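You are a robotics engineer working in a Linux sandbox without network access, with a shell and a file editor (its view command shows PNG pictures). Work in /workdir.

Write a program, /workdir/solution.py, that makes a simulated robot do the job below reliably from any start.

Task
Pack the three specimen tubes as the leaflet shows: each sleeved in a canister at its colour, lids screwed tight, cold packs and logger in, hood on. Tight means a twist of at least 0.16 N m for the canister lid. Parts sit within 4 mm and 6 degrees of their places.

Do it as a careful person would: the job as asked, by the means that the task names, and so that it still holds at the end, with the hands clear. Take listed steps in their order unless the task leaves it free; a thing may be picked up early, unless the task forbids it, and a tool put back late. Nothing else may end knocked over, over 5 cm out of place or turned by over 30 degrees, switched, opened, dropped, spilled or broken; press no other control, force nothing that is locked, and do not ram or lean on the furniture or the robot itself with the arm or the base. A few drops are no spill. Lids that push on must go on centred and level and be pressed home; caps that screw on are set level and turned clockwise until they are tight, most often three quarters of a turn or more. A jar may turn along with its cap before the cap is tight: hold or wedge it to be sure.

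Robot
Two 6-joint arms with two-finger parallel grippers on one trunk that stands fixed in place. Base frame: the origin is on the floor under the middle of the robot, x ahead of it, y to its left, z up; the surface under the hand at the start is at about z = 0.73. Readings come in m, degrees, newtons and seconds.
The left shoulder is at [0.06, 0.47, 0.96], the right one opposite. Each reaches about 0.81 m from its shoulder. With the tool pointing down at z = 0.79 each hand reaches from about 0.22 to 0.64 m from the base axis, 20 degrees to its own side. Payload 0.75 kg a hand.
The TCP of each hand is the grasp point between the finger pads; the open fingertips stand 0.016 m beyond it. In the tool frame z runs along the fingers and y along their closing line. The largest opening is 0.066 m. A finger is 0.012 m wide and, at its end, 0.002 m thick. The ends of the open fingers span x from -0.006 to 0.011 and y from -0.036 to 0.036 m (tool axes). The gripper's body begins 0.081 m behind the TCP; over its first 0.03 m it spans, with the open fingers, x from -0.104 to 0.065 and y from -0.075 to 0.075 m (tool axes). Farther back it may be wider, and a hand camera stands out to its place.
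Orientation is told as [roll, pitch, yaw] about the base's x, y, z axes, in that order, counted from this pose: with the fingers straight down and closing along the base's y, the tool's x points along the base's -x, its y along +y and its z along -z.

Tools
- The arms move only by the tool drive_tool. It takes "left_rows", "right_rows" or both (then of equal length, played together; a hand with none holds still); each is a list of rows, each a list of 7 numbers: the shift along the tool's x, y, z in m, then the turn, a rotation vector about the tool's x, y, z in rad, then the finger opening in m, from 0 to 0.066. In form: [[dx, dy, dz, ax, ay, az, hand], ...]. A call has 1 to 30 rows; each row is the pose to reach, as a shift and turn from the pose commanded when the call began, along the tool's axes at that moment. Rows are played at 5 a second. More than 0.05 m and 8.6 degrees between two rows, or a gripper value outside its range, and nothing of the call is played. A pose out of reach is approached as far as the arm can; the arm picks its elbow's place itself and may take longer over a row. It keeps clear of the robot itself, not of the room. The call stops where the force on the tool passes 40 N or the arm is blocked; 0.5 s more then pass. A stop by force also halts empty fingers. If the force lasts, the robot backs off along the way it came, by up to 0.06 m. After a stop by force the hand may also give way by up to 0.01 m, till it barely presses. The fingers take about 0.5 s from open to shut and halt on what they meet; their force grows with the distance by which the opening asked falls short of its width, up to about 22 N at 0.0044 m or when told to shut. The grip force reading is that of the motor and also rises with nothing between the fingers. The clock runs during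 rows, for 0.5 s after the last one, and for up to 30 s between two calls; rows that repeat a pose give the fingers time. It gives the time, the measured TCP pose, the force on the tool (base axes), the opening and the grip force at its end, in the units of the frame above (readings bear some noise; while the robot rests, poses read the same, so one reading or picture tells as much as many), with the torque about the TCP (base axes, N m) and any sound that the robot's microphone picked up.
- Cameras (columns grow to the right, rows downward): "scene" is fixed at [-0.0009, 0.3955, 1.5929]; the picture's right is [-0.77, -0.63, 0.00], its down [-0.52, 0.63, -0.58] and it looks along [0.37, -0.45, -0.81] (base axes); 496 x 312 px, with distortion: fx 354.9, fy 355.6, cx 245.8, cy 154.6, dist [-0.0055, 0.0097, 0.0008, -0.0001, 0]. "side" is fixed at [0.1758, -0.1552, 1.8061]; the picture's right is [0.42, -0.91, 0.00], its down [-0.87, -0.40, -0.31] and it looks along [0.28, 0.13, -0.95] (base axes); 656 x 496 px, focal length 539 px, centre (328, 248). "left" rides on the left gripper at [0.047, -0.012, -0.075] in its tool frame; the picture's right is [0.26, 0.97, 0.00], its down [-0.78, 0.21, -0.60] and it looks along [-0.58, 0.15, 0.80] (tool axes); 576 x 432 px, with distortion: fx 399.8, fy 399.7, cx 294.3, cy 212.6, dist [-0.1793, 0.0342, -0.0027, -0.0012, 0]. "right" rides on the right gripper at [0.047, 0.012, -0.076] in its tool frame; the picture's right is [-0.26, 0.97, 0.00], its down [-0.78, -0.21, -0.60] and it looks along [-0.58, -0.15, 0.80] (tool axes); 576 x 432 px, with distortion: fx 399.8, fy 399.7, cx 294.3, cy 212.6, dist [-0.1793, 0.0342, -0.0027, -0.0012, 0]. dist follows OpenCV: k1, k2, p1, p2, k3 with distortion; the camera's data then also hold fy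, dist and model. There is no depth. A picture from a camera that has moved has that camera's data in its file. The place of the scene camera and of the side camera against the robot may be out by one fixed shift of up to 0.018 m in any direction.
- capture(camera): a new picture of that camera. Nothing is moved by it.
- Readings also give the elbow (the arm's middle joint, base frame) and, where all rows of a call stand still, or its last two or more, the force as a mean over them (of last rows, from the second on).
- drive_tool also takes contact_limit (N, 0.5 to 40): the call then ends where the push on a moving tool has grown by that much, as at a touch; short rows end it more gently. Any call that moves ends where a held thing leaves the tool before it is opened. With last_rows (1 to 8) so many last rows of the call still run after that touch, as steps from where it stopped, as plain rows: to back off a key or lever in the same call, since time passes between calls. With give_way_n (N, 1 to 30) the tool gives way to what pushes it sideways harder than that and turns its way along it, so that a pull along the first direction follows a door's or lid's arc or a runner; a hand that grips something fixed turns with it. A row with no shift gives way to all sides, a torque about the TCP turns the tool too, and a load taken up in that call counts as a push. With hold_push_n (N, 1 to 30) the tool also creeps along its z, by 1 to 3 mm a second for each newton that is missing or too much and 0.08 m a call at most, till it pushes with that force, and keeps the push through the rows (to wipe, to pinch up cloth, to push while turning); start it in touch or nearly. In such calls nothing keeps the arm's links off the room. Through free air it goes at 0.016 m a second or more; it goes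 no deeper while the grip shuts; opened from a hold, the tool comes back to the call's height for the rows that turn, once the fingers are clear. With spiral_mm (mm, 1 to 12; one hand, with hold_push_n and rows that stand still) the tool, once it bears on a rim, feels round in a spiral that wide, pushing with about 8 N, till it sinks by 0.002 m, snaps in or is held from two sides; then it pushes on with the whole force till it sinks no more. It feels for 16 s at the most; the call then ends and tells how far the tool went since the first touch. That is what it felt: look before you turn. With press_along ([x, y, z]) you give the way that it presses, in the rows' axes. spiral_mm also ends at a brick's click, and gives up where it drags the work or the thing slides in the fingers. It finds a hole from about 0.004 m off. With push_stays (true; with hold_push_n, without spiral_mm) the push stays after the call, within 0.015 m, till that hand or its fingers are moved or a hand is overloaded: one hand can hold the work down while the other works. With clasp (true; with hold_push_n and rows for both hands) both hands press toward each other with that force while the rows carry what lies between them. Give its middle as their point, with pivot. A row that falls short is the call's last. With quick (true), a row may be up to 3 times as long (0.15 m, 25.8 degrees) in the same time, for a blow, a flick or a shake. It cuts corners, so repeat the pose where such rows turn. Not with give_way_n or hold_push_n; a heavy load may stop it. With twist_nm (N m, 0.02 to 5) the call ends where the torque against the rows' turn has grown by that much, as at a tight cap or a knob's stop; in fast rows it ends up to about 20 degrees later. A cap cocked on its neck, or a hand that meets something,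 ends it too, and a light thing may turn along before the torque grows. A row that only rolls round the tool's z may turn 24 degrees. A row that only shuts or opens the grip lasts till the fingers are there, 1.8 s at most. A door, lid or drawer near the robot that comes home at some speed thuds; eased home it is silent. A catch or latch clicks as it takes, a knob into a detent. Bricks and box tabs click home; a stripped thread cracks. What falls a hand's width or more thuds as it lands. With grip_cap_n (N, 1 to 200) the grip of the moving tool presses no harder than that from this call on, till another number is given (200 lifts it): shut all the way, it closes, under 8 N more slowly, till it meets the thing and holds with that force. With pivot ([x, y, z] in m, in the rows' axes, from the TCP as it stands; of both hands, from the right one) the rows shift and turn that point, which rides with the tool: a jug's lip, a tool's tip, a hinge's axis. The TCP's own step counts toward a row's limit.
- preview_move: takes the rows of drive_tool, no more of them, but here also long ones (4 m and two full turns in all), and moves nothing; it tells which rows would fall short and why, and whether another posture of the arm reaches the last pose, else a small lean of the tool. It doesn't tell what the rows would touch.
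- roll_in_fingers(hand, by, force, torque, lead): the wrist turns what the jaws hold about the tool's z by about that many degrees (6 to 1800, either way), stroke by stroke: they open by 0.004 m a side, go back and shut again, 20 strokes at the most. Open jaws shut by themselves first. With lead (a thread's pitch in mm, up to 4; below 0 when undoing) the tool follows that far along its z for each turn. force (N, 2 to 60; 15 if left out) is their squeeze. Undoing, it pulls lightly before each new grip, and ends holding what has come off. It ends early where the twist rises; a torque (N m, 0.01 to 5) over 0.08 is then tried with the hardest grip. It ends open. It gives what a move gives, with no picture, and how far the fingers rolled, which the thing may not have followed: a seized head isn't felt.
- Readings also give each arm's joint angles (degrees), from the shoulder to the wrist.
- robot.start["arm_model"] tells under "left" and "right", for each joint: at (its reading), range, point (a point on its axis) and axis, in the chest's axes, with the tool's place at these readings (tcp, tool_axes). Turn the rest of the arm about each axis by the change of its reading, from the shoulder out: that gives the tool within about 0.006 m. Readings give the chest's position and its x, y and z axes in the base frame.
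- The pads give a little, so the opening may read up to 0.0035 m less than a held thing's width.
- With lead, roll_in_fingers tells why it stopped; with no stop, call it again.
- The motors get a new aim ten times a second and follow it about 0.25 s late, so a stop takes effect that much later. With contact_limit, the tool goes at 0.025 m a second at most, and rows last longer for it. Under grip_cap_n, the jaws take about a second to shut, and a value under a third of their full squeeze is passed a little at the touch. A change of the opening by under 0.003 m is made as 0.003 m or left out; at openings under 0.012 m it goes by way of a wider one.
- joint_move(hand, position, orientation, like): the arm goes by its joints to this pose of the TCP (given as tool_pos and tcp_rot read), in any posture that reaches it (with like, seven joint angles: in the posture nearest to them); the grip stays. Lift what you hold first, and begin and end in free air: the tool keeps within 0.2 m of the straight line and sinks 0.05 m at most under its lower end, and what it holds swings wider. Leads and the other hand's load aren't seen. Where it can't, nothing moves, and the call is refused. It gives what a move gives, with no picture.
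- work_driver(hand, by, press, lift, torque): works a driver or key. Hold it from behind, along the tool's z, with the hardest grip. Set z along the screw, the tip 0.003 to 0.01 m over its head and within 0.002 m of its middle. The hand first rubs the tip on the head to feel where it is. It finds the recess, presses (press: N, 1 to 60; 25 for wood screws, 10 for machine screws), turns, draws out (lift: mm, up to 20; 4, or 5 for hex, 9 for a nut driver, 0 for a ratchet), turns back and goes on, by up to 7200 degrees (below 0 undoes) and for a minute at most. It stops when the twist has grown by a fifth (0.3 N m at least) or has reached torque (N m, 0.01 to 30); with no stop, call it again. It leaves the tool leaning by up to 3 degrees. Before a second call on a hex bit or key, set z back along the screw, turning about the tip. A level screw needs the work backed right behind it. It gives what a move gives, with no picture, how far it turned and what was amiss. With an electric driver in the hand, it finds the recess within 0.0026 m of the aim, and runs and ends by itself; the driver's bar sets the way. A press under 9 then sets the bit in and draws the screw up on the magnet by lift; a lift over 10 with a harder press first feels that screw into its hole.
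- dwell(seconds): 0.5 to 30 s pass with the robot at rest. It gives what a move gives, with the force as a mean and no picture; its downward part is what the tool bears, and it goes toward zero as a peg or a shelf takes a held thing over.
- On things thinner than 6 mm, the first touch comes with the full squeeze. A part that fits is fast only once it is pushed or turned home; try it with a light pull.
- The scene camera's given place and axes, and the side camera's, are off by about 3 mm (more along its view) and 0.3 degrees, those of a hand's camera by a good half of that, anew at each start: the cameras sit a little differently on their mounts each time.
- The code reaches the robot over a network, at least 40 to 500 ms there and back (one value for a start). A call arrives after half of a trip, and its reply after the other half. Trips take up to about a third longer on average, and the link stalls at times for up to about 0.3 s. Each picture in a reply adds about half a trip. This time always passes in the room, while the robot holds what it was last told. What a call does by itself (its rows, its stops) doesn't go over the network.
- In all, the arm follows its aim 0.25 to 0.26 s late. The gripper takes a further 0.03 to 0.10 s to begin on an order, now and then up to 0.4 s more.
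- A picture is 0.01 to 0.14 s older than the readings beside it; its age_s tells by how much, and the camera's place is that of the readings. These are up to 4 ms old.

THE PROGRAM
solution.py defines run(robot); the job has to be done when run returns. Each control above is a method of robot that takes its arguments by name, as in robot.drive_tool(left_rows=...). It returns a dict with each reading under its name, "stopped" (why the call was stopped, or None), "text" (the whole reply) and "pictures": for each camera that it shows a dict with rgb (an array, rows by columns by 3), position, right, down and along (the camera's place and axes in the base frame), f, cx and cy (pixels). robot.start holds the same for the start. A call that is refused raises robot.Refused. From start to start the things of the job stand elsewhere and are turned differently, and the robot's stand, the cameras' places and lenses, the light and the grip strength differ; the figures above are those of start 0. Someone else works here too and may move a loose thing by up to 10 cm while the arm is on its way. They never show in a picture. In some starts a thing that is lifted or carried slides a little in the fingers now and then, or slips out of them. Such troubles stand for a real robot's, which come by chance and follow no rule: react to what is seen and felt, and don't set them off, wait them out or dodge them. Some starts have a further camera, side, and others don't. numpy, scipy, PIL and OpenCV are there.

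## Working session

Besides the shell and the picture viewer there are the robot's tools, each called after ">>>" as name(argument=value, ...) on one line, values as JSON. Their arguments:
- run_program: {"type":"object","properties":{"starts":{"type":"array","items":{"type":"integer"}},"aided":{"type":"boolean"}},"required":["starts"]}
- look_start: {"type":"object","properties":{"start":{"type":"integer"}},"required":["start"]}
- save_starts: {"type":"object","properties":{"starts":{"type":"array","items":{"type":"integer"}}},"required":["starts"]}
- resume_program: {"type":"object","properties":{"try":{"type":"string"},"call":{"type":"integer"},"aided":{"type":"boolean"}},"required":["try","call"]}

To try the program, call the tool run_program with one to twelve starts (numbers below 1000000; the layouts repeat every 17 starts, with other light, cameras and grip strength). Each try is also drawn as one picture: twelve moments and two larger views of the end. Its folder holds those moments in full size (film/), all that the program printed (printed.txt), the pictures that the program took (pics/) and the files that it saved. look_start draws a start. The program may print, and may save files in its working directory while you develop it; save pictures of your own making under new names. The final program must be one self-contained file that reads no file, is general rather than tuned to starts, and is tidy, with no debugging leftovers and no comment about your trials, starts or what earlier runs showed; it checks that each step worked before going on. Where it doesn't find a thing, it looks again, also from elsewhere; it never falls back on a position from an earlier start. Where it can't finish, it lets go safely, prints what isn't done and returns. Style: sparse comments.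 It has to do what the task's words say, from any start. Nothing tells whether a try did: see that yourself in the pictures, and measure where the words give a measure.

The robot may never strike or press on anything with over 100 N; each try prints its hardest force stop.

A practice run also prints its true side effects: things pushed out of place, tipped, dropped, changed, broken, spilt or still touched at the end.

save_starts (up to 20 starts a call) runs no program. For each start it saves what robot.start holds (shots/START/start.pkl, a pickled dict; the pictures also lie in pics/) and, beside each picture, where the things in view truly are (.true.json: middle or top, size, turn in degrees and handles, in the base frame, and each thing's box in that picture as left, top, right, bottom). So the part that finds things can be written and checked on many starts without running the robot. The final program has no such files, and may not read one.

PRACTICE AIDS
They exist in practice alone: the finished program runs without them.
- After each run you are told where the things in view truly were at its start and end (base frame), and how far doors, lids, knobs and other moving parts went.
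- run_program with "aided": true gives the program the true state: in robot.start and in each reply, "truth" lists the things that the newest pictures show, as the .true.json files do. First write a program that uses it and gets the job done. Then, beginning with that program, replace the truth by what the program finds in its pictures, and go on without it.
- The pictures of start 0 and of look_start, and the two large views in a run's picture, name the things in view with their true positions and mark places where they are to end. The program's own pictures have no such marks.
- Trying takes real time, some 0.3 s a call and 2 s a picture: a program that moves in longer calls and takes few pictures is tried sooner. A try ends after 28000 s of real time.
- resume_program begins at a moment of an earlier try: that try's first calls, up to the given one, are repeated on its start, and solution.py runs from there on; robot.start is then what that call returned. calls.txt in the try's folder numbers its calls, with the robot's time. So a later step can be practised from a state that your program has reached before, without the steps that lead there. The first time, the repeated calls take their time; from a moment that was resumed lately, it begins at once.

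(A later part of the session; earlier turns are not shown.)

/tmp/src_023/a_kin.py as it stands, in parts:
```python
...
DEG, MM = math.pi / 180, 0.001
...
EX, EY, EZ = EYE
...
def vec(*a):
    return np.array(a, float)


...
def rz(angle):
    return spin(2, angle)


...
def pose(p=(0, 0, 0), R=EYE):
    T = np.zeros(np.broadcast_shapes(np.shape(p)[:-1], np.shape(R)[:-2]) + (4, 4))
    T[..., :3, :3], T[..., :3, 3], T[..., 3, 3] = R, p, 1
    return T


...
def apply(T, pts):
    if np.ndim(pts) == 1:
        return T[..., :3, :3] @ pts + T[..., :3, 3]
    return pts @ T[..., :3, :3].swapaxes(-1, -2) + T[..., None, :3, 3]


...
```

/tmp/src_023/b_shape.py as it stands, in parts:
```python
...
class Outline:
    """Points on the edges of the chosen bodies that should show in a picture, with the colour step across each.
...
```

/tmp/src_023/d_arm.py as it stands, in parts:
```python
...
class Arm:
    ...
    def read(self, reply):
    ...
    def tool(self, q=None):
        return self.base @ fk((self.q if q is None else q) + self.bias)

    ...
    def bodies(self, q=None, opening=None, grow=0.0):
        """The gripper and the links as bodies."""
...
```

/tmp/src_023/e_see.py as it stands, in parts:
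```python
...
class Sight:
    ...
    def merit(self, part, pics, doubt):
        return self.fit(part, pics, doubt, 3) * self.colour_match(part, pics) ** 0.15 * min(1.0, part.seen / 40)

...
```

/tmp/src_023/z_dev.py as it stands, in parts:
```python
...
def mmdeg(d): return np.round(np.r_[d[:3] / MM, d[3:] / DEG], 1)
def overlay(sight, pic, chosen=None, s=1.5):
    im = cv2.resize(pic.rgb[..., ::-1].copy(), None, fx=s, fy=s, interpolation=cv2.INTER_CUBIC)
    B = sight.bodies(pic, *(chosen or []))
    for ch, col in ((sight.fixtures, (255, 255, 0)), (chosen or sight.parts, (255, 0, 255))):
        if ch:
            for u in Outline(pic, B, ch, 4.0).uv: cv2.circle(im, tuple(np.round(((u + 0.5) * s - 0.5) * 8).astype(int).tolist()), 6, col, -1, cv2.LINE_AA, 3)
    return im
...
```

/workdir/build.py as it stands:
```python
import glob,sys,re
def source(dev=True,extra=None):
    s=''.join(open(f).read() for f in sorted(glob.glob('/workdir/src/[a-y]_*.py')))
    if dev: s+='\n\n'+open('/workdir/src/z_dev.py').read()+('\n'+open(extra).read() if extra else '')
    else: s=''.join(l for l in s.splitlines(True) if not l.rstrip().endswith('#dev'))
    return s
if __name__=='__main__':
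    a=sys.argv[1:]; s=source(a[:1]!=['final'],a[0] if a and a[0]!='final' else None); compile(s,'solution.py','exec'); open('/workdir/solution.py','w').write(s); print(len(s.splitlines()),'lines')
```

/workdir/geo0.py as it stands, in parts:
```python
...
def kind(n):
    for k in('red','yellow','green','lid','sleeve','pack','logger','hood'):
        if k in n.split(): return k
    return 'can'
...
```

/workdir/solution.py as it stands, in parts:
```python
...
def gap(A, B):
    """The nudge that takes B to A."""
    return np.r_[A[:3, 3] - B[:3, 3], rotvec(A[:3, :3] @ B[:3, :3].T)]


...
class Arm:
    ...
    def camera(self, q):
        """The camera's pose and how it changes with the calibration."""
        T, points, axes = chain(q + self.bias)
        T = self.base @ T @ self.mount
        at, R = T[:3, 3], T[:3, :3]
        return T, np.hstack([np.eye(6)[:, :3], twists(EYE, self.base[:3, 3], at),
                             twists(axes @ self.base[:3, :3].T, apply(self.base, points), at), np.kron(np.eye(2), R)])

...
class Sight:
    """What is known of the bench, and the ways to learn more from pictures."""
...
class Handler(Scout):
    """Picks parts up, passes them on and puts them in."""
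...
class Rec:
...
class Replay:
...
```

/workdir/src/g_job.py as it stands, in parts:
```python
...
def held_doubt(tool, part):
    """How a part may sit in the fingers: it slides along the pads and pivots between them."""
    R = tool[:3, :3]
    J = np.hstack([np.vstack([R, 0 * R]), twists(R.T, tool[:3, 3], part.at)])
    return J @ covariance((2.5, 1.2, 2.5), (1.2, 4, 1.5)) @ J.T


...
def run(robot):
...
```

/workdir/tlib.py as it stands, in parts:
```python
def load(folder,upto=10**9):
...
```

View /workdir/o.png

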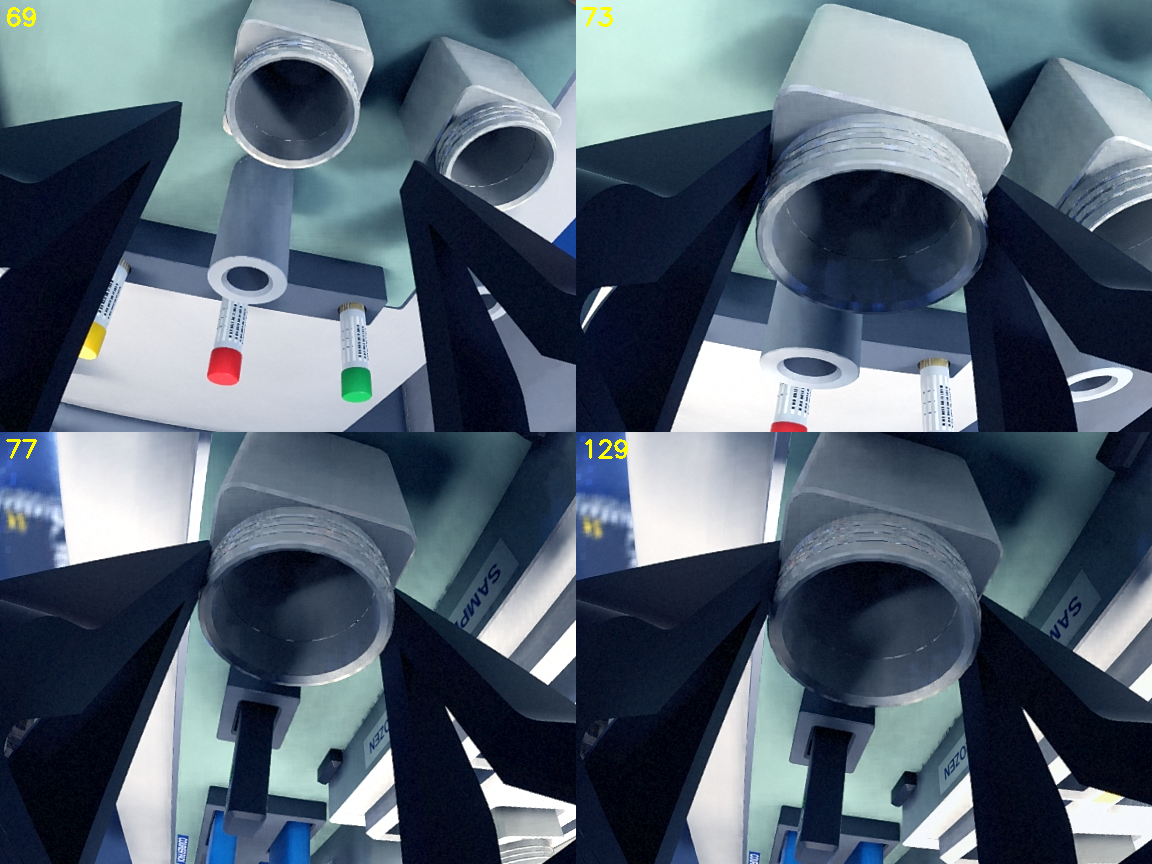

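```bash
cd /workdir && cat > /tmp/os.py <<'EOF'
import sys,pickle,numpy as np,glob,subprocess
files=subprocess.run("grep -l 'force on the tool passed\|is blocked' runs/0*/notes.txt",shell=True,capture_output=True,text=True).stdout.split()
for f in files[-25:]:
    f=f[:-10]
    try: st,log=pickle.load(open(f+'/log.pkl','rb'))
    except Exception as e: continue
    prev=st; s=''
    for k,(name,opts,rep) in enumerate(l[:3] for l in log):
        if not isinstance(rep,dict) or 'left_tool_pos' not in rep: continue
        if rep.get('stopped') and name=='drive_tool' and 'torque' not in rep['stopped']:
            o='left' if 'right_rows' in opts else 'right'
            nxt=next((l[2] for l in log[k+1:] if isinstance(l[2],dict) and 'left_tool_pos' in l[2]),rep)
            s+=' #%d %s %s'%(k+1,rep['stopped'].split(':')[1][5:12],np.round((np.array(nxt[o+'_tool_pos'])-prev[o+'_tool_pos'])*1000).astype(int))
        prev=rep
    print(f,s)
EOF
python /tmp/os.py 2>/dev/null; sed -n '/STEP hood/,$p' runs/023_start84/notes.txt | grep -v "^servo\|^#\|^move" | sed 's/  */ /g' | cut -c1-170 | head -120
```

```text
runs/007_start0  #205 force o [0 0 0] #632 held th [0 0 0] #824 held th [0 0 0] #839 held th [0 0 0] #847 force o [0 0 0]
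runs/018_start37  #555 force o [0 0 1] #560 force o [0 0 0]
runs/019_start54  #126 held th [0 0 0] #232 held th [0 0 0] #641 held th [0 2 1] #788 force o [0 0 0]
runs/021_start60  #160 force o [0 0 0] #195 force o [0 0 0]
runs/023_start82  #516 force o [-10 -10   2]
STEP hood on
plan hood 3.2 goal
pick hood right 0.67 153 [ 1.1 0. 0.9 0.2 0.1 -0.4] (41.1 -294.7 71.8 | yaw 89.7 tilt 0.4) tilt 57
at grip [-0. -0.2 -1. -0.4 -0. -0. ] [-1.3 -0.1 -0.4]
grasp hood 19.4
measure hood 1 0.45 133 [ 0.3 1. 1.2 0.5 -0.1 0.1] (41.7 -295.7 92.7 | yaw 89.5 tilt 0.9)
plan hood 1.4 held goal
put hood right 2 (0.0 0.0 107.0 | yaw 90.0 tilt 0.0) rise 0 tilt 57
measure hood 2 0.56 391 [-0.3 0.5 0.8 0.3 -0.9 2.3] (1.6 -0.9 213.4 | yaw 92.0 tilt 1.0)
settle right [ 0.5 -0.4 -0.1]
 down to 2 miss [-2.97 -4.03 -9.82] [4.3 2.3 2.7] None
measure hood 2 0.55 377 [-0.2 -0.1 0.1 -0.2 0.2 0.6] (0.4 -1.7 213.0 | yaw 90.6 tilt 0.2)
settle right [ 0.7 1.6 -1.2]
settle right [-0.6 2. -0.6]
settle right [-0.2 0.4 -2. ]
 down to 2 miss [ -1.69 -3.26 -11.47] [-8.8 -2.7 0.4] None
settle right [-0.2 0.9 -0.9]
 down to 2 miss [-1.27 -4.5 -9.44] [1.7 0.6 0.9] None
settle right [-0.6 0. -2. ]
settle right [-0.8 0.5 0.9]
settle right [1.3 1.1 1.2]
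 down to 2 miss [-2.89 -2.86 -9.88] [1. 1.6 1. ] None
settle right [-2.4 1.2 -3.4]
settle right [-1.3 -0.3 -5.1]
settle right [-1.7 -0.4 -1.4]
 down to 2 miss [ -3.5 -3.23 -10.04] [ 0.2 -0.3 2.1] None
settle right [-0.5 -1.2 -2.6]
settle right [-0.7 1.9 1.7]
settle right [-1.4 1.2 1. ]
 down to 2 miss [-1.77 -3.01 -9.83] [-5.8 -2.1 -0.4] None
measure hood 2 0.56 381 [-0.3 0.1 0.1 0.5 0.1 0.5] (1.4 -0.4 216.7 | yaw 90.2 tilt 0.8)
settle right [ 0.1 -0. -1.7]
 down to 2 miss [-2.11 -4.8 -9.71] [7.9 4.7 4.6] None
settle right [ 0.5 1.5 -1.6]
settle right [-1. -0.8 -3.1]
settle right [ 0.5 0.2 -0.3]
 down to 2 miss [ -2.33 -3.58 -10.14] [-0.3 -0.2 2.8] None
settle right [ 0.4 -0.9 -2. ]
settle right [0.5 0.4 0.2]
 down to 2 miss [ -3.24 -2.85 -10.32] [2.2 1.7 1.4] None
settle right [-1.7 0.6 -3.8]
settle right [-1. -0.1 0.6]
settle right [-0.9 -0.3 0.3]
 down to 2 miss [ -1.54 -2.36 -10.58] [-8.1 -4.7 -0.9] None
settle right [ 0.3 0.2 -0.8]
 down to 2 miss [-1.78 -2.44 -9.81] [-4.6 -2.3 1.9] None
SETBACK the hood does not go in 
plan hood 1.4 held goal
put hood right 2 (0.0 0.0 107.0 | yaw 90.0 tilt 0.0) rise 0 tilt 56
measure hood 2 0.53 379 [0.2 0.3 0.3 0.2 0.5 0.1] (0.1 -1.4 212.0 | yaw 90.2 tilt 0.6)
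settle right [-1.4 1.4 1.9]
settle right [0.6 0.6 0.6]
 down to 2 miss [-1.94 -3.17 -9.48] [-0.8 -1.7 2.5] None
measure hood 2 0.53 393 [ 0.1 0.1 -0.1 0.1 -0.2 0. ] (-0.7 -2.0 212.4 | yaw 90.1 tilt 0.4)
settle right [-1.3 2.3 0.8]
settle right [ 0.5 -0.6 -0.2]
 down to 2 miss [ -2.61 -2.36 -10.61] [-0.1 -0.5 2.6] None
settle right [2.7 1.5 2.5]
settle right [-0.5 0.8 -1.7]
settle right [ 1.4 0.9 -1.4]
 down to 2 miss [ -1.53 -3.41 -10.03] [2.7 1.6 0.4] None
settle right [-0.1 -0.3 -1.9]
 down to 2 miss [-3.54 -3.06 -9.12] [3.6 1.9 1.3] None
settle right [-0.2 -0.5 -1.2]
 down to 2 miss [-3.04 -3.23 -9.62] [-0.4 -1.1 1.3] None
settle right [-0.5 2.3 2.7]
settle right [ 0.5 0.3 -0.4]
 down to 2 miss [-2.06 -3.55 -8.49] [7. 3.8 4.3] None
measure hood 2 0.54 391 [-0.1 0.2 0.1 0.2 0.2 0.3] (-0.7 0.0 216.1 | yaw 90.3 tilt 0.4)
settle right [-0.3 0.5 -1. ]
 down to 2 miss [-1.84 -2.81 -9.4 ] [-5.3 -2.2 0.8] None
settle right [-0.6 0.1 -0.8]
 down to 2 miss [-1.93 -2.69 -9.63] [3.2 1.7 2.2] None
settle right [0.4 1.3 1. ]
settle right [-0.7 1.1 0.7]
settle right [-0.5 1. 0.8]
 down to 2 miss [ -2.73 -2.55 -10.11] [4.7 1.9 2.4] None
settle right [ 0.1 1.2 -0.9]
settle right [-1.6 1.6 0.2]
settle right [1.7 1.4 0.1]
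 down to 2 miss [ -2.21 -3.39 -10.29] [-3.9 -2. 1.1] None
settle right [-1. -1.1 -3.2]
settle right [-2.2 -0.3 -1.5]
settle right [-0.7 -0.5 -1.9]
 down to 2 miss [ -1.33 -3.41 -10.09] [-2.6 -1.4 2.1] None
lose hood (-171.8 202.3 79.3 | yaw 45.6 tilt 0.6)
SETBACK the hood does not go in 
below hood [np.float64(0.66), np.float64(0.67)]
plan hood 3.0 goal
pick hood right 0.76 144 [ 1.9 1.4 0.2 0.5 -0.5 -0.1] (-170.7 201.9 72.2 | yaw 41.9 tilt 0.2) tilt 54
at grip [-2.2 0.3 -0.5 -0.1 0.5 0.4] [ 0.7 5.1 -1. ]
grasp hood 19.4
measure hood 1 0.55 119 [ 7.6 2.9 2.5 0.6 -2.9 -0.3] (-166.1 204.7 94.8 | yaw 42.1 tilt 2.8)
plan hood 2.4 held goal
put hood right 2 (0.0 0.0 107.0 | yaw 90.0 tilt 0.0) rise 0 tilt 51
measure hood 2 0.54 392 [-3.2 -6.8 -1. -1.7 0.3 1.8] (-2.0 -7.3 209.3 | yaw 92.0 tilt 2.0)
measure hood 2 0.55 398 [ 0.2 -0.2 0.3 0.1 -0. -0.1] (-2.1 -2.4 205.3 | yaw 90.0 tilt 0.7)
settle right [1.2 0.8 1.7]
settle right [-0.5 0. 3.9]
settle right [ 0.2 -0.4 4.2]
 down to 2 miss [-1.25 -0.82 -0.86] [ 0. 0. -1.2] None
 down to 0 miss [-1.44 -1.37 -2.67] [ 4.3 2.2 -1.4] None
left hood 0.71 418 [ 1.3 0.5 0.2 0.5 -0.8 0. ]
```

```bash
cd /workdir && cat > /tmp/hd.py <<'EOF'
import sys,pickle,numpy as np,re,glob
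for f in sys.argv[1:]:
    st,log=pickle.load(open(f+'/log.pkl','rb'))
    L=open(f+'/notes.txt').read().split('\n'); i0=L.index('STEP hood on'); n=0; last=None; print(f)
    for l in L[i0:]:
        if l.startswith('#'): last=int(l[1:].split()[0])
        if l.startswith('put hood'): arm=l.split()[2]; print('  ',l[:100])
        if 'down to' in l:
            n+=1
            if n<3 or 'down to 0' in l:
                rep=log[last-1][2]; print('     ',last,re.sub(' +',' ',l)[:75],rep[arm+'_joint angles'],rep[arm+'_moment'])
    print('   downs',n)
EOF
python /tmp/hd.py runs/02[23]_start*
```

```text
runs/022_start64
   put hood right 2 (0.0 0.0 107.0 | yaw 90.0 tilt 0.0) rise 0 tilt 24
      638  down to 2 miss [-1.4 -0.32 -0.97] [ 3.5 2.6 -0.3] None [35.9, 45.0, 0.0, 54.9, 20.0, 68.4, -58.0] [-0.02, -0.07, 0.02]
      639  down to 0 miss [-1.41 -0.7 -1.96] [-1.9 -0.5 -2.3] None [36.0, 45.0, 0.0, 55.0, 20.0, 68.1, -58.1] [0.35, -0.32, -0.14]
   downs 2
runs/022_start65
   put hood right 2 (0.0 0.0 107.0 | yaw 90.0 tilt 0.0) rise 0 tilt 39
      626  down to 2 miss [-1.77 -1.91 -1.56] [-0.3 -0.8 -2.9] None [36.7, 50.5, 0.0, 49.7, 32.8, 62.3, -64.2] [0.1, -0.06, 0.02]
      627  down to 0 miss [-1.33 -1.17 -3.35] [-4.8 -3.8 -2.4] None [36.7, 50.6, 0.0, 49.4, 32.5, 62.6, -63.7] [0.11, -0.1, -0.06]
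   downs 2
runs/022_start66
   put hood right 2 (0.0 0.0 107.0 | yaw 90.0 tilt 0.0) rise 0 tilt 54
      811  down to 2 miss [-1.19 -1.56 -2.23] [-2.3 -1.1 -2. ] None [29.5, 54.5, 0.0, 49.6, 58.3, 57.3, -83.5] [0.15, -0.11, -0.05]
      812  down to 0 miss [-1.76 -1.52 -1.62] [-1. 0.7 -1.8] None [29.6, 54.6, 0.0, 49.8, 58.5, 57.1, -84.3] [0.01, -0.19, -0.05]
   downs 2
runs/022_start67
   put hood right 2 (0.0 0.0 107.0 | yaw 90.0 tilt 0.0) rise 0 tilt 56
      705  down to 2 miss [-0.64 -4.6 -9.46] [-0.1 -0.3 0.2] None [29.0, 54.9, 0.0, 49.0, 61.3, 57.7, -83.4] [0.07, 0.16, 0.17]
      712  down to 2 miss [-0.17 -4.16 -9.85] [2.2 0.7 1.6] None [29.0, 54.2, 0.0, 50.6, 62.1, 56.5, -84.4] [0.04, 0.4, 0.51]
      721  down to 0 miss [ 0.26 -3.1 -2.3 ] [7.2 3.2 0.9] None [29.0, 54.8, 0.0, 51.0, 62.4, 56.2, -85.9] [0.15, 0.04, 0.32]
   downs 5
runs/022_start68
   put hood right 2 (0.0 0.0 107.0 | yaw 90.0 tilt 0.0) rise 0 tilt 12
      608  down to 2 miss [-0.83 0.05 -0.99] [-3.5 -1.9 -4.3] None [41.3, 41.5, 0.0, 57.6, 10.4, 75.4, -49.1] [0.15, -0.15, -0.03]
      609  down to 0 miss [-1.13 -0.58 -1.2 ] [ 1. 0.2 -2. ] None [41.3, 41.6, 0.0, 57.8, 10.4, 75.1, -49.4] [0.04, -0.03, -0.04]
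   downs 2
runs/022_start69
   put hood right 2 (0.0 0.0 107.0 | yaw 90.0 tilt 0.0) rise 0 tilt 12
      706  down to 2 miss [-1.72 0.7 -0.81] [-0.3 -0.1 -3.2] None [32.9, 42.7, 0.0, 56.4, 15.2, 75.3, -57.0] [0.12, -0.11, -0.01]
      707  down to 0 miss [-1.61 0.28 -2.7 ] [-4. -1.4 -2.3] None [32.9, 42.7, 0.0, 56.4, 15.3, 75.2, -57.0] [0.09, -0.24, -0.04]
   downs 2
runs/022_start70
   put hood right 2 (0.0 0.0 107.0 | yaw 90.0 tilt 0.0) rise 0 tilt 12
      630  down to 2 miss [-1.28 0.08 -1.01] [ 3.3 2. -2.3] None [33.7, 42.6, 0.0, 56.9, 12.7, 74.6, -57.8] [-0.05, 0.04, 0.0]
      631  down to 0 miss [-1.45 0.6 -1.13] [-2.6 -2.1 -2.9] None [33.9, 42.6, 0.0, 57.2, 12.3, 74.2, -57.6] [0.08, -0.09, 0.0]
   downs 2
runs/022_start71
   put hood right 2 (0.0 0.0 107.0 | yaw 90.0 tilt 0.0) rise 0 tilt 12
      655  down to 2 miss [-1.47 -0.41 -0.9 ] [ 6. 3.7 -0.6] None [35.3, 40.8, 0.0, 58.9, 9.9, 71.9, -60.4] [-0.05, 0.02, 0.08]
      656  down to 0 miss [-1.57 -0.46 -1.1 ] [-1.4 -0.5 -3.5] None [35.3, 40.8, 0.0, 59.2, 9.9, 71.5, -60.5] [0.2, -0.3, -0.09]
   downs 2
runs/022_start72
   put hood right 2 (0.0 0.0 107.0 | yaw 90.0 tilt 0.0) rise 0 tilt 30
      691  down to 2 miss [-0.31 -0.89 -0.66] [-2.6 -1.5 -3.7] None [34.0, 44.5, 0.0, 57.0, 26.5, 66.5, -64.9] [0.12, -0.28, -0.17]
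      692  down to 0 miss [-0.22 -0.78 -1.03] [ 3.6 3.4 -1.2] None [33.9, 44.7, 0.0, 57.1, 26.6, 66.5, -65.2] [-0.11, 0.08, 0.06]
   downs 2
runs/022_start73
   put hood right 2 (0.0 0.0 107.0 | yaw 90.0 tilt 0.0) rise 0 tilt 36
      648  down to 2 miss [-2.38 -1.44 -0.46] [ 6.8 5.9 -0.4] None [37.4, 47.1, 0.0, 55.3, 32.1, 57.6, -69.9] [-0.18, -0.01, 0.06]
      649  down to 0 miss [-0.43 -0.31 -1.87] [-3.8 -2.9 -1.7] None [37.4, 47.0, 0.0, 55.3, 31.9, 57.9, -69.8] [0.1, -0.21, -0.03]
   downs 2
runs/022_start74
   put hood right 2 (0.0 0.0 107.0 | yaw 90.0 tilt 0.0) rise 0 tilt 15
      649  down to 2 miss [-2.45 0.33 -0.81] [ 5. 3.2 -1.4] None [32.0, 42.1, 0.0, 58.1, 17.6, 73.8, -60.6] [0.08, -0.06, 0.01]
      650  down to 0 miss [-2.57 -0.77 -1.49] [7. 3.4 0.5] None [32.0, 42.1, 0.0, 58.5, 17.7, 73.3, -60.6] [-0.09, -0.04, 0.0]
   downs 2
runs/022_start75
   put hood right 2 (0.0 0.0 107.0 | yaw 90.0 tilt 0.0) rise 0 tilt 51
      590  down to 2 miss [-2.17 -4.04 -9.52] [-0.5 0. 2.1] None [36.1, 51.8, 0.0, 51.4, 55.7, 53.0, -75.4] [0.22, 0.14, 0.35]
      595  down to 2 miss [-1.94 -3.48 -9.28] [3.9 2. 2.3] None [36.1, 51.2, 0.0, 52.7, 56.2, 52.1, -76.3] [-0.22, 0.25, 0.41]
      600  down to 0 miss [-1.05 -1.46 -5.31] [-4.6 -3.8 -2.1] None [36.1, 51.7, 0.0, 52.6, 55.7, 52.2, -76.0] [-0.02, 0.02, 0.06]
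   downs 5
runs/023_start76
   put hood right 2 (0.0 0.0 107.0 | yaw 90.0 tilt 0.0) rise 0 tilt 51
      648  down to 2 miss [-1.5 -4.48 -8.9 ] [4.1 3.6 1.8] None [38.8, 52.6, 0.0, 50.5, 47.8, 52.9, -74.8] [0.19, 0.1, 0.24]
      655  down to 2 miss [-0.63 -3.6 -9.75] [-1. -0.8 0.9] None [38.9, 52.1, 0.0, 51.4, 48.0, 52.1, -75.0] [0.16, 0.15, 0.23]
      662  down to 0 miss [ 0.31 -2.77 -2.61] [-0.6 0.7 -1.4] None [38.9, 52.6, 0.0, 52.1, 48.4, 51.5, -76.2] [0.19, -0.14, -0.07]
   downs 5
runs/023_start77
   put hood right 2 (0.0 0.0 107.0 | yaw 90.0 tilt 0.0) rise 0 tilt 24
      691  down to 2 miss [-1.16 -0.78 -0.63] [ 4.4 3.1 -0.9] None [35.2, 44.5, 0.0, 55.9, 21.9, 66.5, -61.6] [-0.05, -0.02, 0.02]
      692  down to 0 miss [-2.01 -1.65 -1.74] [5.6 3.9 0.4] None [35.1, 44.5, 0.0, 56.1, 22.2, 66.1, -62.2] [0.21, -0.04, 0.06]
   downs 2
runs/023_start78
   put hood right 2 (0.0 0.0 107.0 | yaw 90.0 tilt 0.0) rise 0 tilt 33
      623  down to 2 miss [-1.88 -0.23 -2.88] [ 5. 4.5 -0.4] None [37.5, 47.9, 0.0, 51.3, 30.6, 61.2, -65.9] [-0.02, 0.08, 0.07]
      624  down to 0 miss [-3.13 0.41 0.48] [ 8.6 5.1 -1.6] None [37.3, 48.1, 0.0, 51.9, 30.9, 60.5, -67.0] [0.05, -0.2, -0.07]
   downs 2
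runs/023_start79
   put hood right 2 (0.0 0.0 107.0 | yaw 90.0 tilt 0.0) rise 0 tilt 44
      674  down to 2 miss [-1.03 -0.28 0.75] [ 6.3 2.6 -1.9] None [27.2, 49.8, 0.0, 53.7, 44.3, 61.8, 101.4] [-0.09, 0.03, 0.05]
      675  down to 0 miss [-0.66 -0.25 -0.13] [ 5.5 3. -1.1] None [27.2, 49.8, 0.0, 54.1, 44.5, 61.6, 100.7] [0.03, -0.03, 0.05]
   downs 2
runs/023_start80
   put hood right 2 (0.0 0.0 107.0 | yaw 90.0 tilt 0.0) rise 0 tilt 48
      603  down to 2 miss [-2.17 -3.03 -6.41] [6.2 3.8 2.5] None [39.0, 50.4, 0.0, 53.4, 46.0, 49.2, -74.1] [0.02, 0.42, 0.54]
      610  down to 2 miss [-1.47 -4.84 -7.74] [1.6 0.9 0.3] None [39.4, 49.4, 0.0, 55.0, 45.8, 47.7, -74.5] [0.25, -0.01, 0.11]
   put hood right 2 (0.0 0.0 107.0 | yaw 90.0 tilt 0.0) rise 0 tilt 48
      660  down to 0 miss [-0.77 -1.58 -0.46] [-1.1 0. -2.4] None [39.5, 49.5, 0.0, 56.3, 45.8, 46.6, -75.1] [-0.02, -0.07, 0.03]
   downs 14
runs/023_start81
   put hood right 2 (0.0 0.0 107.0 | yaw 90.0 tilt 0.0) rise 0 tilt 27
      644  down to 2 miss [-1.46 -0.85 -0.62] [ 2.4 0.9 -2.7] None [35.4, 44.1, 0.0, 57.6, 23.1, 64.8, -60.2] [-0.03, -0.01, 0.01]
      645  down to 0 miss [-0.41 -1.09 -2.33] [-2.5 -1.5 -1.8] None [35.4, 44.1, 0.0, 57.7, 23.2, 64.8, -59.9] [0.02, -0.03, 0.0]
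   downs 2
runs/023_start82
   put hood right 2 (0.0 0.0 107.0 | yaw 90.0 tilt 0.0) rise 0 tilt 39
      644  down to 2 miss [-1.68 -0.19 -0.43] [ 3.1 1.4 -1.7] None [36.2, 49.8, 0.0, 51.8, 34.5, 61.1, -66.1] [-0.14, 0.08, 0.15]
      645  down to 0 miss [-1.41 0.05 -2.33] [ 2.1 1.3 -1.2] None [36.2, 49.6, 0.0, 52.2, 34.6, 60.8, -66.1] [-0.16, 0.14, 0.21]
   downs 2
runs/023_start83
   put hood right 2 (0.0 0.0 107.0 | yaw 90.0 tilt 0.0) rise 0 tilt 56
      723  down to 2 miss [-0.63 -4.22 -0.77] [ 8.6 4.9 -2.6] None [29.1, 53.7, 0.0, 53.1, 62.4, 55.8, -88.4] [0.06, -0.04, 0.11]
      724  down to 0 miss [-0.12 -3.48 -3.08] [ 4.4 4.5 -0.9] None [29.2, 53.2, 0.0, 53.8, 62.4, 55.4, -88.9] [-0.05, 0.12, 0.42]
   downs 2
runs/023_start84
   put hood right 2 (0.0 0.0 107.0 | yaw 90.0 tilt 0.0) rise 0 tilt 57
      711  down to 2 miss [-2.97 -4.03 -9.82] [4.3 2.3 2.7] None [29.0, 53.8, 0.0, 51.1, 61.8, 56.2, -83.8] [0.16, 0.19, 0.48]
      718  down to 2 miss [ -1.69 -3.26 -11.47] [-8.8 -2.7 0.4] None [29.3, 52.9, 0.0, 52.2, 61.4, 55.1, -83.3] [0.15, -0.05, -0.06]
   put hood right 2 (0.0 0.0 107.0 | yaw 90.0 tilt 0.0) rise 0 tilt 56
   put hood right 2 (0.0 0.0 107.0 | yaw 90.0 tilt 0.0) rise 0 tilt 51
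      828  down to 0 miss [-1.44 -1.37 -2.67] [ 4.3 2.2 -1.4] None [28.5, 55.1, 0.0, 48.0, 56.4, 59.8, -80.0] [0.24, -0.07, 0.11]
   downs 24
runs/023_start86
   put hood right 2 (0.0 0.0 107.0 | yaw 90.0 tilt 0.0) rise 0 tilt 12
      649  down to 2 miss [-2.66 -0.32 -0.1 ] [ 0.2 1.7 -2.3] None [32.7, 42.0, 0.0, 57.7, 15.4, 74.3, -57.3] [0.21, -0.42, -0.12]
      650  down to 0 miss [-2.59 -0.32 -1.53] [ 1.2 0.6 -2.1] None [32.8, 42.0, 0.0, 57.8, 15.2, 74.2, -57.2] [0.15, -0.23, -0.18]
   downs 2
runs/023_start87
   put hood right 2 (0.0 0.0 107.0 | yaw 90.0 tilt 0.0) rise 0 tilt 15
      720  down to 2 miss [-0.85 -0.09 -2.64] [-3.9 -2.9 -2.8] None [33.1, 41.6, 0.0, 58.7, 15.2, 72.6, -60.1] [0.14, -0.16, 0.07]
      721  down to 0 miss [-1.25 -0.32 -1.55] [-3.8 -1.7 -3.3] None [33.1, 41.6, 0.0, 59.3, 15.3, 71.9, -60.2] [0.16, -0.16, 0.07]
   downs 2
runs/023_start88
   put hood right 2 (0.0 0.0 107.0 | yaw 90.0 tilt 0.0) rise 0 tilt 12
      682  down to 2 miss [-1.36 -1.01 -1.27] [ 2.4 1.4 -1.3] None [35.1, 40.8, 0.0, 59.6, 10.2, 71.4, -61.2] [-0.01, -0.11, 0.0]
      683  down to 0 miss [-1.02 0.69 -0.86] [-2. -1.4 -3.9] None [35.1, 40.8, 0.0, 60.0, 10.0, 71.1, -61.2] [0.16, -0.18, -0.06]
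   downs 2
```

```bash
cd /workdir && cat snap.py; cat src/z_dev.py; cat src/b_shape.py | sed -n '/^class Picture/,$p'
```

```text
# snap.py folder N...: replay a run with its own program and save the packer's state after calls N
import sys,types,pickle,numpy as np
folder=sys.argv[1]; want=set(map(int,sys.argv[2:])); M=types.ModuleType('M'); sys.modules['M']=M; exec(open(folder+'/solution.py').read(),M.__dict__)
r=M.Replay(folder); r.stop=max(want); P=[]; old=M.Packer.__init__
def init(self,robot): P.append(self); old(self,robot)
M.Packer.__init__=init
def state(p):
    arms=[{k:getattr(a,k) for k in 'opening hold first_hold command adrift sag friction read_mount given_base base bias mount doubt views'.split()} for a in p.arms]
    parts=[(q.kind.name,q.T,q.placed,q.holder and q.holder.name,q.odds,q.vague,q in p.missing) for q in p.sight.parts+p.missing]
    return dict(arms=arms,parts=parts,labels=p.labels)
class Snap(M.Rec):
    def __getattr__(self,name):
        f=M.Rec.__getattr__(self,name)
        def g(**k):
            if r.i in want: pickle.dump(state(P[0]),open('%s/snap%d.pkl'%(folder,r.i),'wb')); print('saved',r.i,flush=True)
            return f(**k)
        return g
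try: M.run_final(Snap(r))
except BaseException as e: print('ended',repr(e))
# ---- dev only
import pickle, time, os, sys
np.set_printoptions(precision=2, suppress=True, linewidth=200)
NOTES = []
def note(*a):
    s = ' '.join(str(x) for x in a); NOTES.append(s)
    if os.environ.get('V'): print(s)
def show(T):
    e = Rotation.from_matrix(T[:3, :3])
    return '(%.1f %.1f %.1f | yaw %.1f tilt %.1f)' % (*(T[:3, 3] / MM), math.atan2(T[1, 0], T[0, 0]) / DEG, between(T[:3, 2], EZ) / DEG)
def mmdeg(d): return np.round(np.r_[d[:3] / MM, d[3:] / DEG], 1)
def overlay(sight, pic, chosen=None, s=1.5):
    im = cv2.resize(pic.rgb[..., ::-1].copy(), None, fx=s, fy=s, interpolation=cv2.INTER_CUBIC)
    B = sight.bodies(pic, *(chosen or []))
    for ch, col in ((sight.fixtures, (255, 255, 0)), (chosen or sight.parts, (255, 0, 255))):
        if ch:
            for u in Outline(pic, B, ch, 4.0).uv: cv2.circle(im, tuple(np.round(((u + 0.5) * s - 0.5) * 8).astype(int).tolist()), 6, col, -1, cv2.LINE_AA, 3)
    return im
class Rec:
    def __init__(self, robot):
        self.r, self.start, self.Refused, self.log = robot, robot.start, robot.Refused, []
    def __getattr__(self, name):
        def f(**k):
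            try: rep = getattr(self.r, name)(**k)
            except self.Refused as e:
                self.log.append((name, k, str(e))); note('REFUSED', name, e); raise
            c = dict(rep); c['pictures'] = {n: {a: b for a, b in p.items() if a != 'rgb'} for n, p in (rep.get('pictures') or {}).items()}
            self.log.append((name, k, c)); NOTES.append('#%d %s %s' % (len(self.log), name, k.get('camera') or rep.get('stopped') or ''))
            return rep
        return f
class Done(BaseException): pass
class Replay:
    class Refused(Exception): pass
    def __init__(self, folder):
        import glob
        self.start, self.log = pickle.load(open(folder + '/log.pkl', 'rb')); self.i = 0
        files = sorted(glob.glob(folder + '/pics/*.png'), key=lambda f: int(f.split('/')[-1].split('_')[0]))
        files = [f for f in files if not f.split('/')[-1].startswith('000_')]
        self.files = dict(zip([i for i, l in enumerate(self.log) if l[0] == 'capture'], files)); self.stop = 1e9
    def reply(self, i):
        n, k, rep = self.log[i]
        if n == 'capture': rep['pictures'][k['camera']]['rgb'] = cv2.imread(self.files[i])[..., ::-1]
        return rep
    def __getattr__(self, name):
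        def f(**k):
            if self.i >= min(len(self.log), self.stop): raise Done('end')
            n, k0, rep = self.log[self.i]
            if n != name or set(k) != set(k0): raise Done('diverged at %d: %s %s vs %s %s' % (self.i + 1, name, list(k), n, list(k0)))
            self.i += 1
            if isinstance(rep, str): raise self.Refused(rep)
            return self.reply(self.i - 1)
        return f
def recorded(main):
    def run(robot):
        import traceback
        r = Rec(robot); t = time.process_time()
        try: main(r)
        except Exception as e: print('CRASH', repr(e)[:100]); NOTES.append(traceback.format_exc())
        finally:
            pickle.dump((dict(robot.start), r.log), open('log.pkl', 'wb')); open('notes.txt', 'w').write('\n'.join(NOTES) + '\n')
            print('cpu %.0f' % (time.process_time() - t), 'setbacks', sum('SETBACK' in n for n in NOTES))
    return run
if 'run' in globals(): run_final = run; run = recorded(run)
class Picture:
    def __init__(self, data):
        self.rgb = np.ascontiguousarray(data['rgb'], np.uint8)
        self.h, self.w = self.rgb.shape[:2]
        self.f = vec(data['f'], data.get('fy', data['f']))
        self.c = vec(data['cx'], data['cy'])
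        self.dist = np.asarray(data.get('dist', np.zeros(5)), float)
        u, _, vt = np.linalg.svd(np.array([data['right'], data['down'], data['along']], float).T)
        self.read = pose(data['position'], u @ vt)
        self.T = self.read
        self.screens, self.mask = [], None

    def bend(self, xy):
        k1, k2, p1, p2, k3 = self.dist
        x, y = xy[..., 0], xy[..., 1]
        r = x * x + y * y
        g = 1 + r * (k1 + r * (k2 + r * k3))
        return np.stack([x * g + 2 * p1 * x * y + p2 * (r + 2 * x * x),
                         y * g + p1 * (r + 2 * y * y) + 2 * p2 * x * y], -1)

    def project(self, pts, T=None):
        """Pixels of points; far outside the picture for what lies beside or behind the camera."""
        T = self.T if T is None else T
        p = (pts - T[:3, 3]) @ T[:3, :3]
        xy = p[..., :2] / np.maximum(p[..., 2:], 1e-4)
        wild = (np.abs(xy).max(-1) > 1.25) | (p[..., 2] < 0.01)
        return np.where(wild[..., None], -999.0, self.bend(np.clip(xy, -2, 2)) * self.f + self.c)

    def rays(self, uv):
        want = (np.asarray(uv, float) - self.c) / self.f
        xy = want.copy()
        for _ in range(10):
            xy += want - self.bend(xy)
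        d = np.c_[xy, np.ones(len(xy))]
        return unit(d) @ self.T[:3, :3].T

    def within(self, uv, margin=2):
        u, v = uv[..., 0], uv[..., 1]
        return (u > margin) & (u < self.w - 1 - margin) & (v > margin) & (v < self.h - 1 - margin)

    def sample(self, uv, image=None):
        """Colours at pixels given as rows by columns by 2."""
        uv = uv.astype(np.float32)
        return cv2.remap(self.rgb if image is None else image, uv[..., 0], uv[..., 1],
                         cv2.INTER_LINEAR, borderMode=cv2.BORDER_REPLICATE).astype(np.float32)


class Outline:
    """Points on the edges of the chosen bodies that should show in a picture, with the colour step across each.

    If lenient, what lies behind the bodies may be lighter or darker than expected.
    """

    def __init__(self, pic, bodies, chosen, pitch=5.0, lenient=False):
        eye = pic.T[:3, 3]
        pts, along, owner = [], [], []
        for body in chosen:
            ends = body.shape.lines(body.T, eye)
            d = ends[:, 1] - ends[:, 0]
            mid = ends.mean(1) - eye
            seen = norm(np.cross(d, mid)) / np.maximum(norm(mid), 0.05) ** 2 * pic.f[0]
            total = np.r_[0, np.cumsum(seen / pitch)]
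            at = np.arange(0.5, total[-1])
            i = np.searchsorted(total, at) - 1
            pts.append(ends[i, 0] + d[i] * ((at - total[i]) / (total[i + 1] - total[i]))[:, None])
            along.append(unit(d[i]))
            owner.append(np.full(len(i), bodies.index(body)))
        self.pts, along, self.owner = map(np.concatenate, (pts, along, owner))
        self.uv = pic.project(self.pts)
        self.normal = unit((pic.project(self.pts + 1e-4 * along) - self.uv)[:, ::-1] * (-1, 1))
        self.keep(pic.within(self.uv, 4))
        n = len(self.pts)
        rays = pic.rays(np.vstack([self.uv + s * self.normal for s in (-0.7, 0.7, -2.0, 2.0)]))
        far, colour, who = trace(bodies, eye, rays)
        far, who, shade = far.reshape(4, n), who.reshape(4, n), tone(colour).reshape(4, n, 3)
        reach = norm(self.pts - eye)
        slack = 0.0015 + 3 * reach / pic.f[0]
        slop = np.array([b.slop for b in bodies] + [0.0], float)
        self.scale = pic.f[0] / reach
        self.blur = np.hypot(slop[self.owner] * self.scale, 0.6)
        self.step, mine = shade[1] - shade[0], who[:2] == self.owner
        self.flip_cost = np.where(~mine.all(0) & lenient, 0.25, 2)
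        self.sides, self.inner = shade[2:].transpose(1, 0, 2), (who[2:] == self.owner).T
        slack = slack + mine * np.array([b.shape.round for b in bodies])[self.owner] * np.sqrt(0.05 / self.scale)
        own = mine & (np.abs(far[:2] - reach) < slack)
        clean = norm(shade[3] - shade[2] - self.step) < 0.8 * norm(self.step)
        screened = np.isnan(slop[who]) & (far < reach)
        self.keep(own.any(0) & (far[:2] > reach - slack).all(0) & ~screened.any(0) & clean
                  & (norm(self.step) > 0.16))

    def __len__(self):
        return len(self.pts)

    def keep(self, mask):
        for name, value in vars(self).items():
            setattr(self, name, value[mask])

    def search(self, pic, reach):
        """For each point the offsets (px) of edges across it and how well each matches."""
        offsets = np.arange(-int(reach) - 2, int(reach) + 2.1, 0.5)
        line = self.uv[:, None] + offsets[None, :, None] * self.normal[:, None]
        tangent = self.normal[:, None, ::-1] * (1, -1)
        rgb = sum(pic.sample(line + s * tangent) for s in (-1.5, 0, 1.5)) / 3
        shade = tone(rgb)
        step = shade[:, 8:] - shade[:, :-8]
        size, want = norm(step), norm(self.step)[:, None]
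        agree = np.einsum('nkc,nc->nk', step, self.step) / (size * want + 1e-9)
        flipped = np.einsum('nkc,nc->nk', step, self.step * (-1, 1, 1)) / (size * want + 1e-9)
        agree = np.maximum(agree, flipped - self.flip_cost[:, None])
        match = np.clip(size / (0.1 + 0.3 * want), 0, 1) ** 2 * np.clip(0.4 + 0.6 * agree, 0.03, 1) ** 2
        root = np.sqrt(rgb + 4)
        slope = norm(root[:, 5:-1] - root[:, 1:-5])
        a, b, c = slope[:, :-2], slope[:, 1:-1], slope[:, 2:]
        match = np.where((b >= a) & (b > c) & pic.within(line[:, 4:-4]), match, 0)
        where = offsets[4:-4] + 0.25 * np.clip((c - a) / (2 * b - a - c + 1e-9), -1, 1)
        best = np.argsort(-match, axis=1)[:, :6]
        self.found, self.match = np.take_along_axis(where, best, 1), np.take_along_axis(match, best, 1)

    def pull(self, at, spread):
        """Offset from at to the edge that each point most likely belongs to, and the trust in it."""
        miss = self.found - at[:, None]
        like = self.match * np.exp(-0.5 * (miss / spread[:, None]) ** 2)
        total = like.sum(1) + 1e-12
        return (like * miss).sum(1) / total, like.max(1) / (total + 0.15)

    def rates(self, pic, centre):
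        """Pixels along the normal for a nudge of the points about centre."""
        g = np.sum((pic.project(self.pts + 1e-5 * EYE[:, None]) - self.uv) * self.normal, 2).T / 1e-5
        return np.c_[g, np.cross(self.pts - centre, g)]


def align(terms, prior, offset, doubt):
    """The nudge that lays outlines on their edges, the information in them and the support of each point.

    terms are (outline, rates, picture); the pose is offset from where prior (an information matrix) has it,
    and doubt (a covariance) is how far off it may be.
    """
    spreads = [np.sqrt(np.einsum('ni,ij,nj->n', J, doubt, J)) for _, J, _ in terms]
    for (outline, _, pic), spread in zip(terms, spreads):
        outline.search(pic, min(40, 4 + 2.5 * np.percentile(spread, 80)))
    d = np.zeros(6)
    for share in (1, 0.7, 0.5, 0.35, 0.25, 0.2):
        A, b = np.zeros((6, 6)), -prior @ (offset + d)
        for (outline, J, _), spread in zip(terms, spreads):
            width = np.hypot(share * spread, outline.blur)
            miss, trust = outline.pull(J @ d, 1.3 * width)
            w = trust / width ** 2 / 6
            A, b = A + J.T @ (J * w[:, None]), b + J.T @ (w * miss)
        d += np.linalg.solve(A + prior, b)
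    return d, A, np.concatenate([o.pull(J @ d, 0.5 + o.blur)[1] for o, J, _ in terms])
```

```bash
cd /workdir && export OMP_NUM_THREADS=1 && cat > hk.py <<'EOF'
# hk.py folder: replay to the hood's first two-camera measure, then serve /tmp/cmd_<start>.py
import sys,types,os,time,traceback,contextlib,numpy as np
folder=sys.argv[1]; tag=folder.split('start')[1]; M=types.ModuleType('M'); sys.modules['M']=M; exec(open(folder+'/solution.py').read(),M.__dict__)
r=M.Replay(folder); old=M.Handler.measure; ALL=[]
oldlook=M.Sight.look
def look(self,arm):
    pic=oldlook(self,arm); ALL.append((r.i,arm.name,pic.sure,pic.support,arm.part and arm.part.kind.name,arm.q.copy(),M.gap(pic.T,arm.camera(arm.q)[0]),arm.sag.copy(),arm.friction.copy())); return pic
M.Sight.look=look
def measure(self,arm,pics):
    if arm.part.kind is M.HOOD and len(pics)==2:
        G=dict(M.__dict__,P=self,arm=arm,pics=pics,r=r,ALL=ALL,M=M)
        open('/tmp/ready_'+tag,'w').write(str(r.i))
        while True:
            f='/tmp/cmd_%s.py'%tag
            if os.path.exists(f):
                time.sleep(.2); src=open(f).read(); os.remove(f)
                if src.strip()=='go': os.remove('/tmp/ready_'+tag); break
                with open('/tmp/out_%s.tmp'%tag,'w') as o, contextlib.redirect_stdout(o):
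                    try: exec(src,G)
                    except Exception: print(traceback.format_exc())
                os.rename('/tmp/out_%s.tmp'%tag,'/tmp/out_%s.txt'%tag)
            time.sleep(.2)
    return old(self,arm,pics)
M.Handler.measure=measure
try: M.run_final(M.Rec(r))
except BaseException as e: print('ended',repr(e))
EOF
cat > hk.sh <<'EOF'
#!/bin/bash
# hk.sh script tags...
s=$1; shift
for t in "$@"; do rm -f /tmp/out_$t.txt; cp $s /tmp/cmd_$t.py; done
for t in "$@"; do while [ ! -f /tmp/out_$t.txt ]; do sleep .3; done; echo "== $t"; cat /tmp/out_$t.txt; done
EOF
chmod +x hk.sh; rm -f /tmp/ready_*; for n in 84 80; do (nohup python hk.py runs/023_start$n > /tmp/hk_$n.log 2>&1 &) ; done; for i in $(seq 560); do [ -f /tmp/ready_84 ] && [ -f /tmp/ready_80 ] && break; sleep 1; done; ls /tmp/ready_*; cat /tmp/hk_8*.log
```

```text
/tmp/ready_80
/tmp/ready_84
```

```bash
cd /workdir && cat > /tmp/a.py <<'EOF'
part=arm.part; S=P.sight; T0=part.T; tool=arm.tool()
print('call',r.i,'belief',mmdeg(gap(T0,pose(vec(0,0,211)*MM,rz(90*DEG)))))
for pic in pics:
    a=arm if pic is pics[0] else arm.other
    print(a.name,'sure',pic.sure,round(pic.support,2),'cam vs model',mmdeg(gap(pic.T,a.camera(a.q)[0])),'at',pic.T[:3,3]/MM, 'n',len(Outline(pic,S.bodies(pic),S.fixtures,7.0)))
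for name,ps in (('own',pics[:1]),('watch',pics[1:]),('both',pics)):
    part.T=T0
    m=S.merit(part,ps,held_doubt(tool,part)); m=S.merit(part,ps,held_doubt(tool,part))
    foot=apply(part.T,-part.kind.half*EZ)/MM
    print(name,round(m,2),part.seen,mmdeg(gap(part.T,T0)),'foot',foot.round(1))
    if name=='both':
        cv2.imwrite('/tmp/o_%d.png'%r.i,np.hstack([overlay(S,p,[part],1.2) for p in pics]))
part.T=T0
for a in ALL[-6:]: print(a[0],a[1],a[2],round(a[3],2),a[4],mmdeg(a[6]),a[7]/DEG,a[8]/DEG)
print('sag range',np.max([np.abs(a[7]) for a in ALL],0)/DEG)
EOF
./hk.sh /tmp/a.py 84 80; ls /tmp/o_*.png
```

```text
== 84
call 709 belief [ 1.9 -1.4  1.5  0.1 -0.1 -0.3]
right sure False 0 cam vs model [0. 0. 0. 0. 0. 0.] at [ -9.91 -90.35 271.06] n 0
left sure True 0.66 cam vs model [-0.3  0.1  0.   0.   0.  -0. ] at [-304.8    26.28  269.6 ] n 293
own 0.56 148 [1.3 4.9 1.3 0.1 0.1 0.8] foot [  3.2   3.7 150.8]
watch 0.71 235 [ 1.7  0.1 -0.3 -0.5 -0.8  0.4] foot [  4.6  -1.7 149.3]
both 0.56 384 [-0.5  0.5  0.8  0.4 -0.9  2.5] foot [  2.5  -0.3 150.4]
698 right True 0.73 None [-0.5  0.  -0.  -0.   0.   0.1] [-0.13  0.45 -0.69  0.04  0.49  0.06] [0.19 0.24 0.4  0.25 0.42 0.28]
699 left True 0.74 None [-0.3  0.2 -0.   0.   0.   0.1] [-0.04  0.14 -0.11  0.07  0.09  0.02] [0.19 0.31 0.53 0.3  0.22 0.36]
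701 right True 0.73 None [-0.   0.   0.1  0.   0.   0. ] [-0.12  0.45 -0.7   0.04  0.46  0.1 ] [0.19 0.24 0.41 0.25 0.39 0.31]
705 right False 0 hood [0. 0. 0. 0. 0. 0.] [-0.11  0.44 -0.69  0.01  0.43  0.1 ] [0.18 0.24 0.4  0.28 0.37 0.32]
708 right False 0 hood [0. 0. 0. 0. 0. 0.] [-0.12  0.47 -0.73 -0.01  0.44  0.14] [0.18 0.26 0.43 0.29 0.37 0.34]
709 left True 0.66 None [-0.3  0.1  0.   0.   0.  -0. ] [-0.05  0.14 -0.07  0.06  0.06 -0.02] [0.18 0.31 0.56 0.29 0.25 0.33]
sag range [0.13 0.47 0.73 0.18 0.49 0.17]
== 80
call 601 belief [ 0.5 -0.3 -0.9 -0.1  0.1 -0.2]
right sure False 0 cam vs model [0. 0. 0. 0. 0. 0.] at [-11.88 -91.97 284.22] n 0
left sure True 0.71 cam vs model [ 0.1 -0.  -0.  -0.   0.   0. ] at [-276.92   29.75  300.76] n 222
own 0.35 151 [-0.4 -1.3  2.3 -2.1  0.4  0.1] foot [ -0.4  -4.  149.5]
watch 0.63 251 [ 0.8 -0.8 -0.5 -0.7 -0.8 -0.1] foot [  2.   -2.  146.7]
both 0.47 399 [-0.5  0.   0.3  0.1 -0.8  1.5] foot [  0.7  -0.3 147.4]
589 left True 0.67 None [-0.2 -0.2  0.1 -0.1  0.   0.1] [ 0.    0.03 -0.13 -0.02  0.1   0.05] [0.15 0.22 0.42 0.16 0.21 0.1 ]
590 right True 0.7 None [ 0.2 -0.1  0.1 -0.   0.   0. ] [-0.23  0.21 -0.37  0.05  0.23  0.05] [0.16 0.18 0.29 0.27 0.28 0.21]
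592 right True 0.75 None [-0.1 -0.   0.   0.   0.   0. ] [-0.22  0.21 -0.38  0.03  0.2   0.06] [0.16 0.18 0.3  0.29 0.26 0.21]
596 right False 0 hood [0. 0. 0. 0. 0. 0.] [-0.23  0.19 -0.38  0.05  0.18  0.06] [0.17 0.2  0.3  0.28 0.24 0.21]
600 right False 0 hood [0. 0. 0. 0. 0. 0.] [-0.23  0.23 -0.41  0.04  0.18  0.09] [0.17 0.23 0.33 0.28 0.24 0.24]
601 left True 0.71 None [ 0.1 -0.  -0.  -0.   0.   0. ] [ 0.04 -0.   -0.09 -0.01  0.09  0.05] [0.13 0.2  0.41 0.16 0.21 0.1 ]
sag range [0.23 0.23 0.41 0.13 0.24 0.11]
/tmp/o_601.png
/tmp/o_709.png
```

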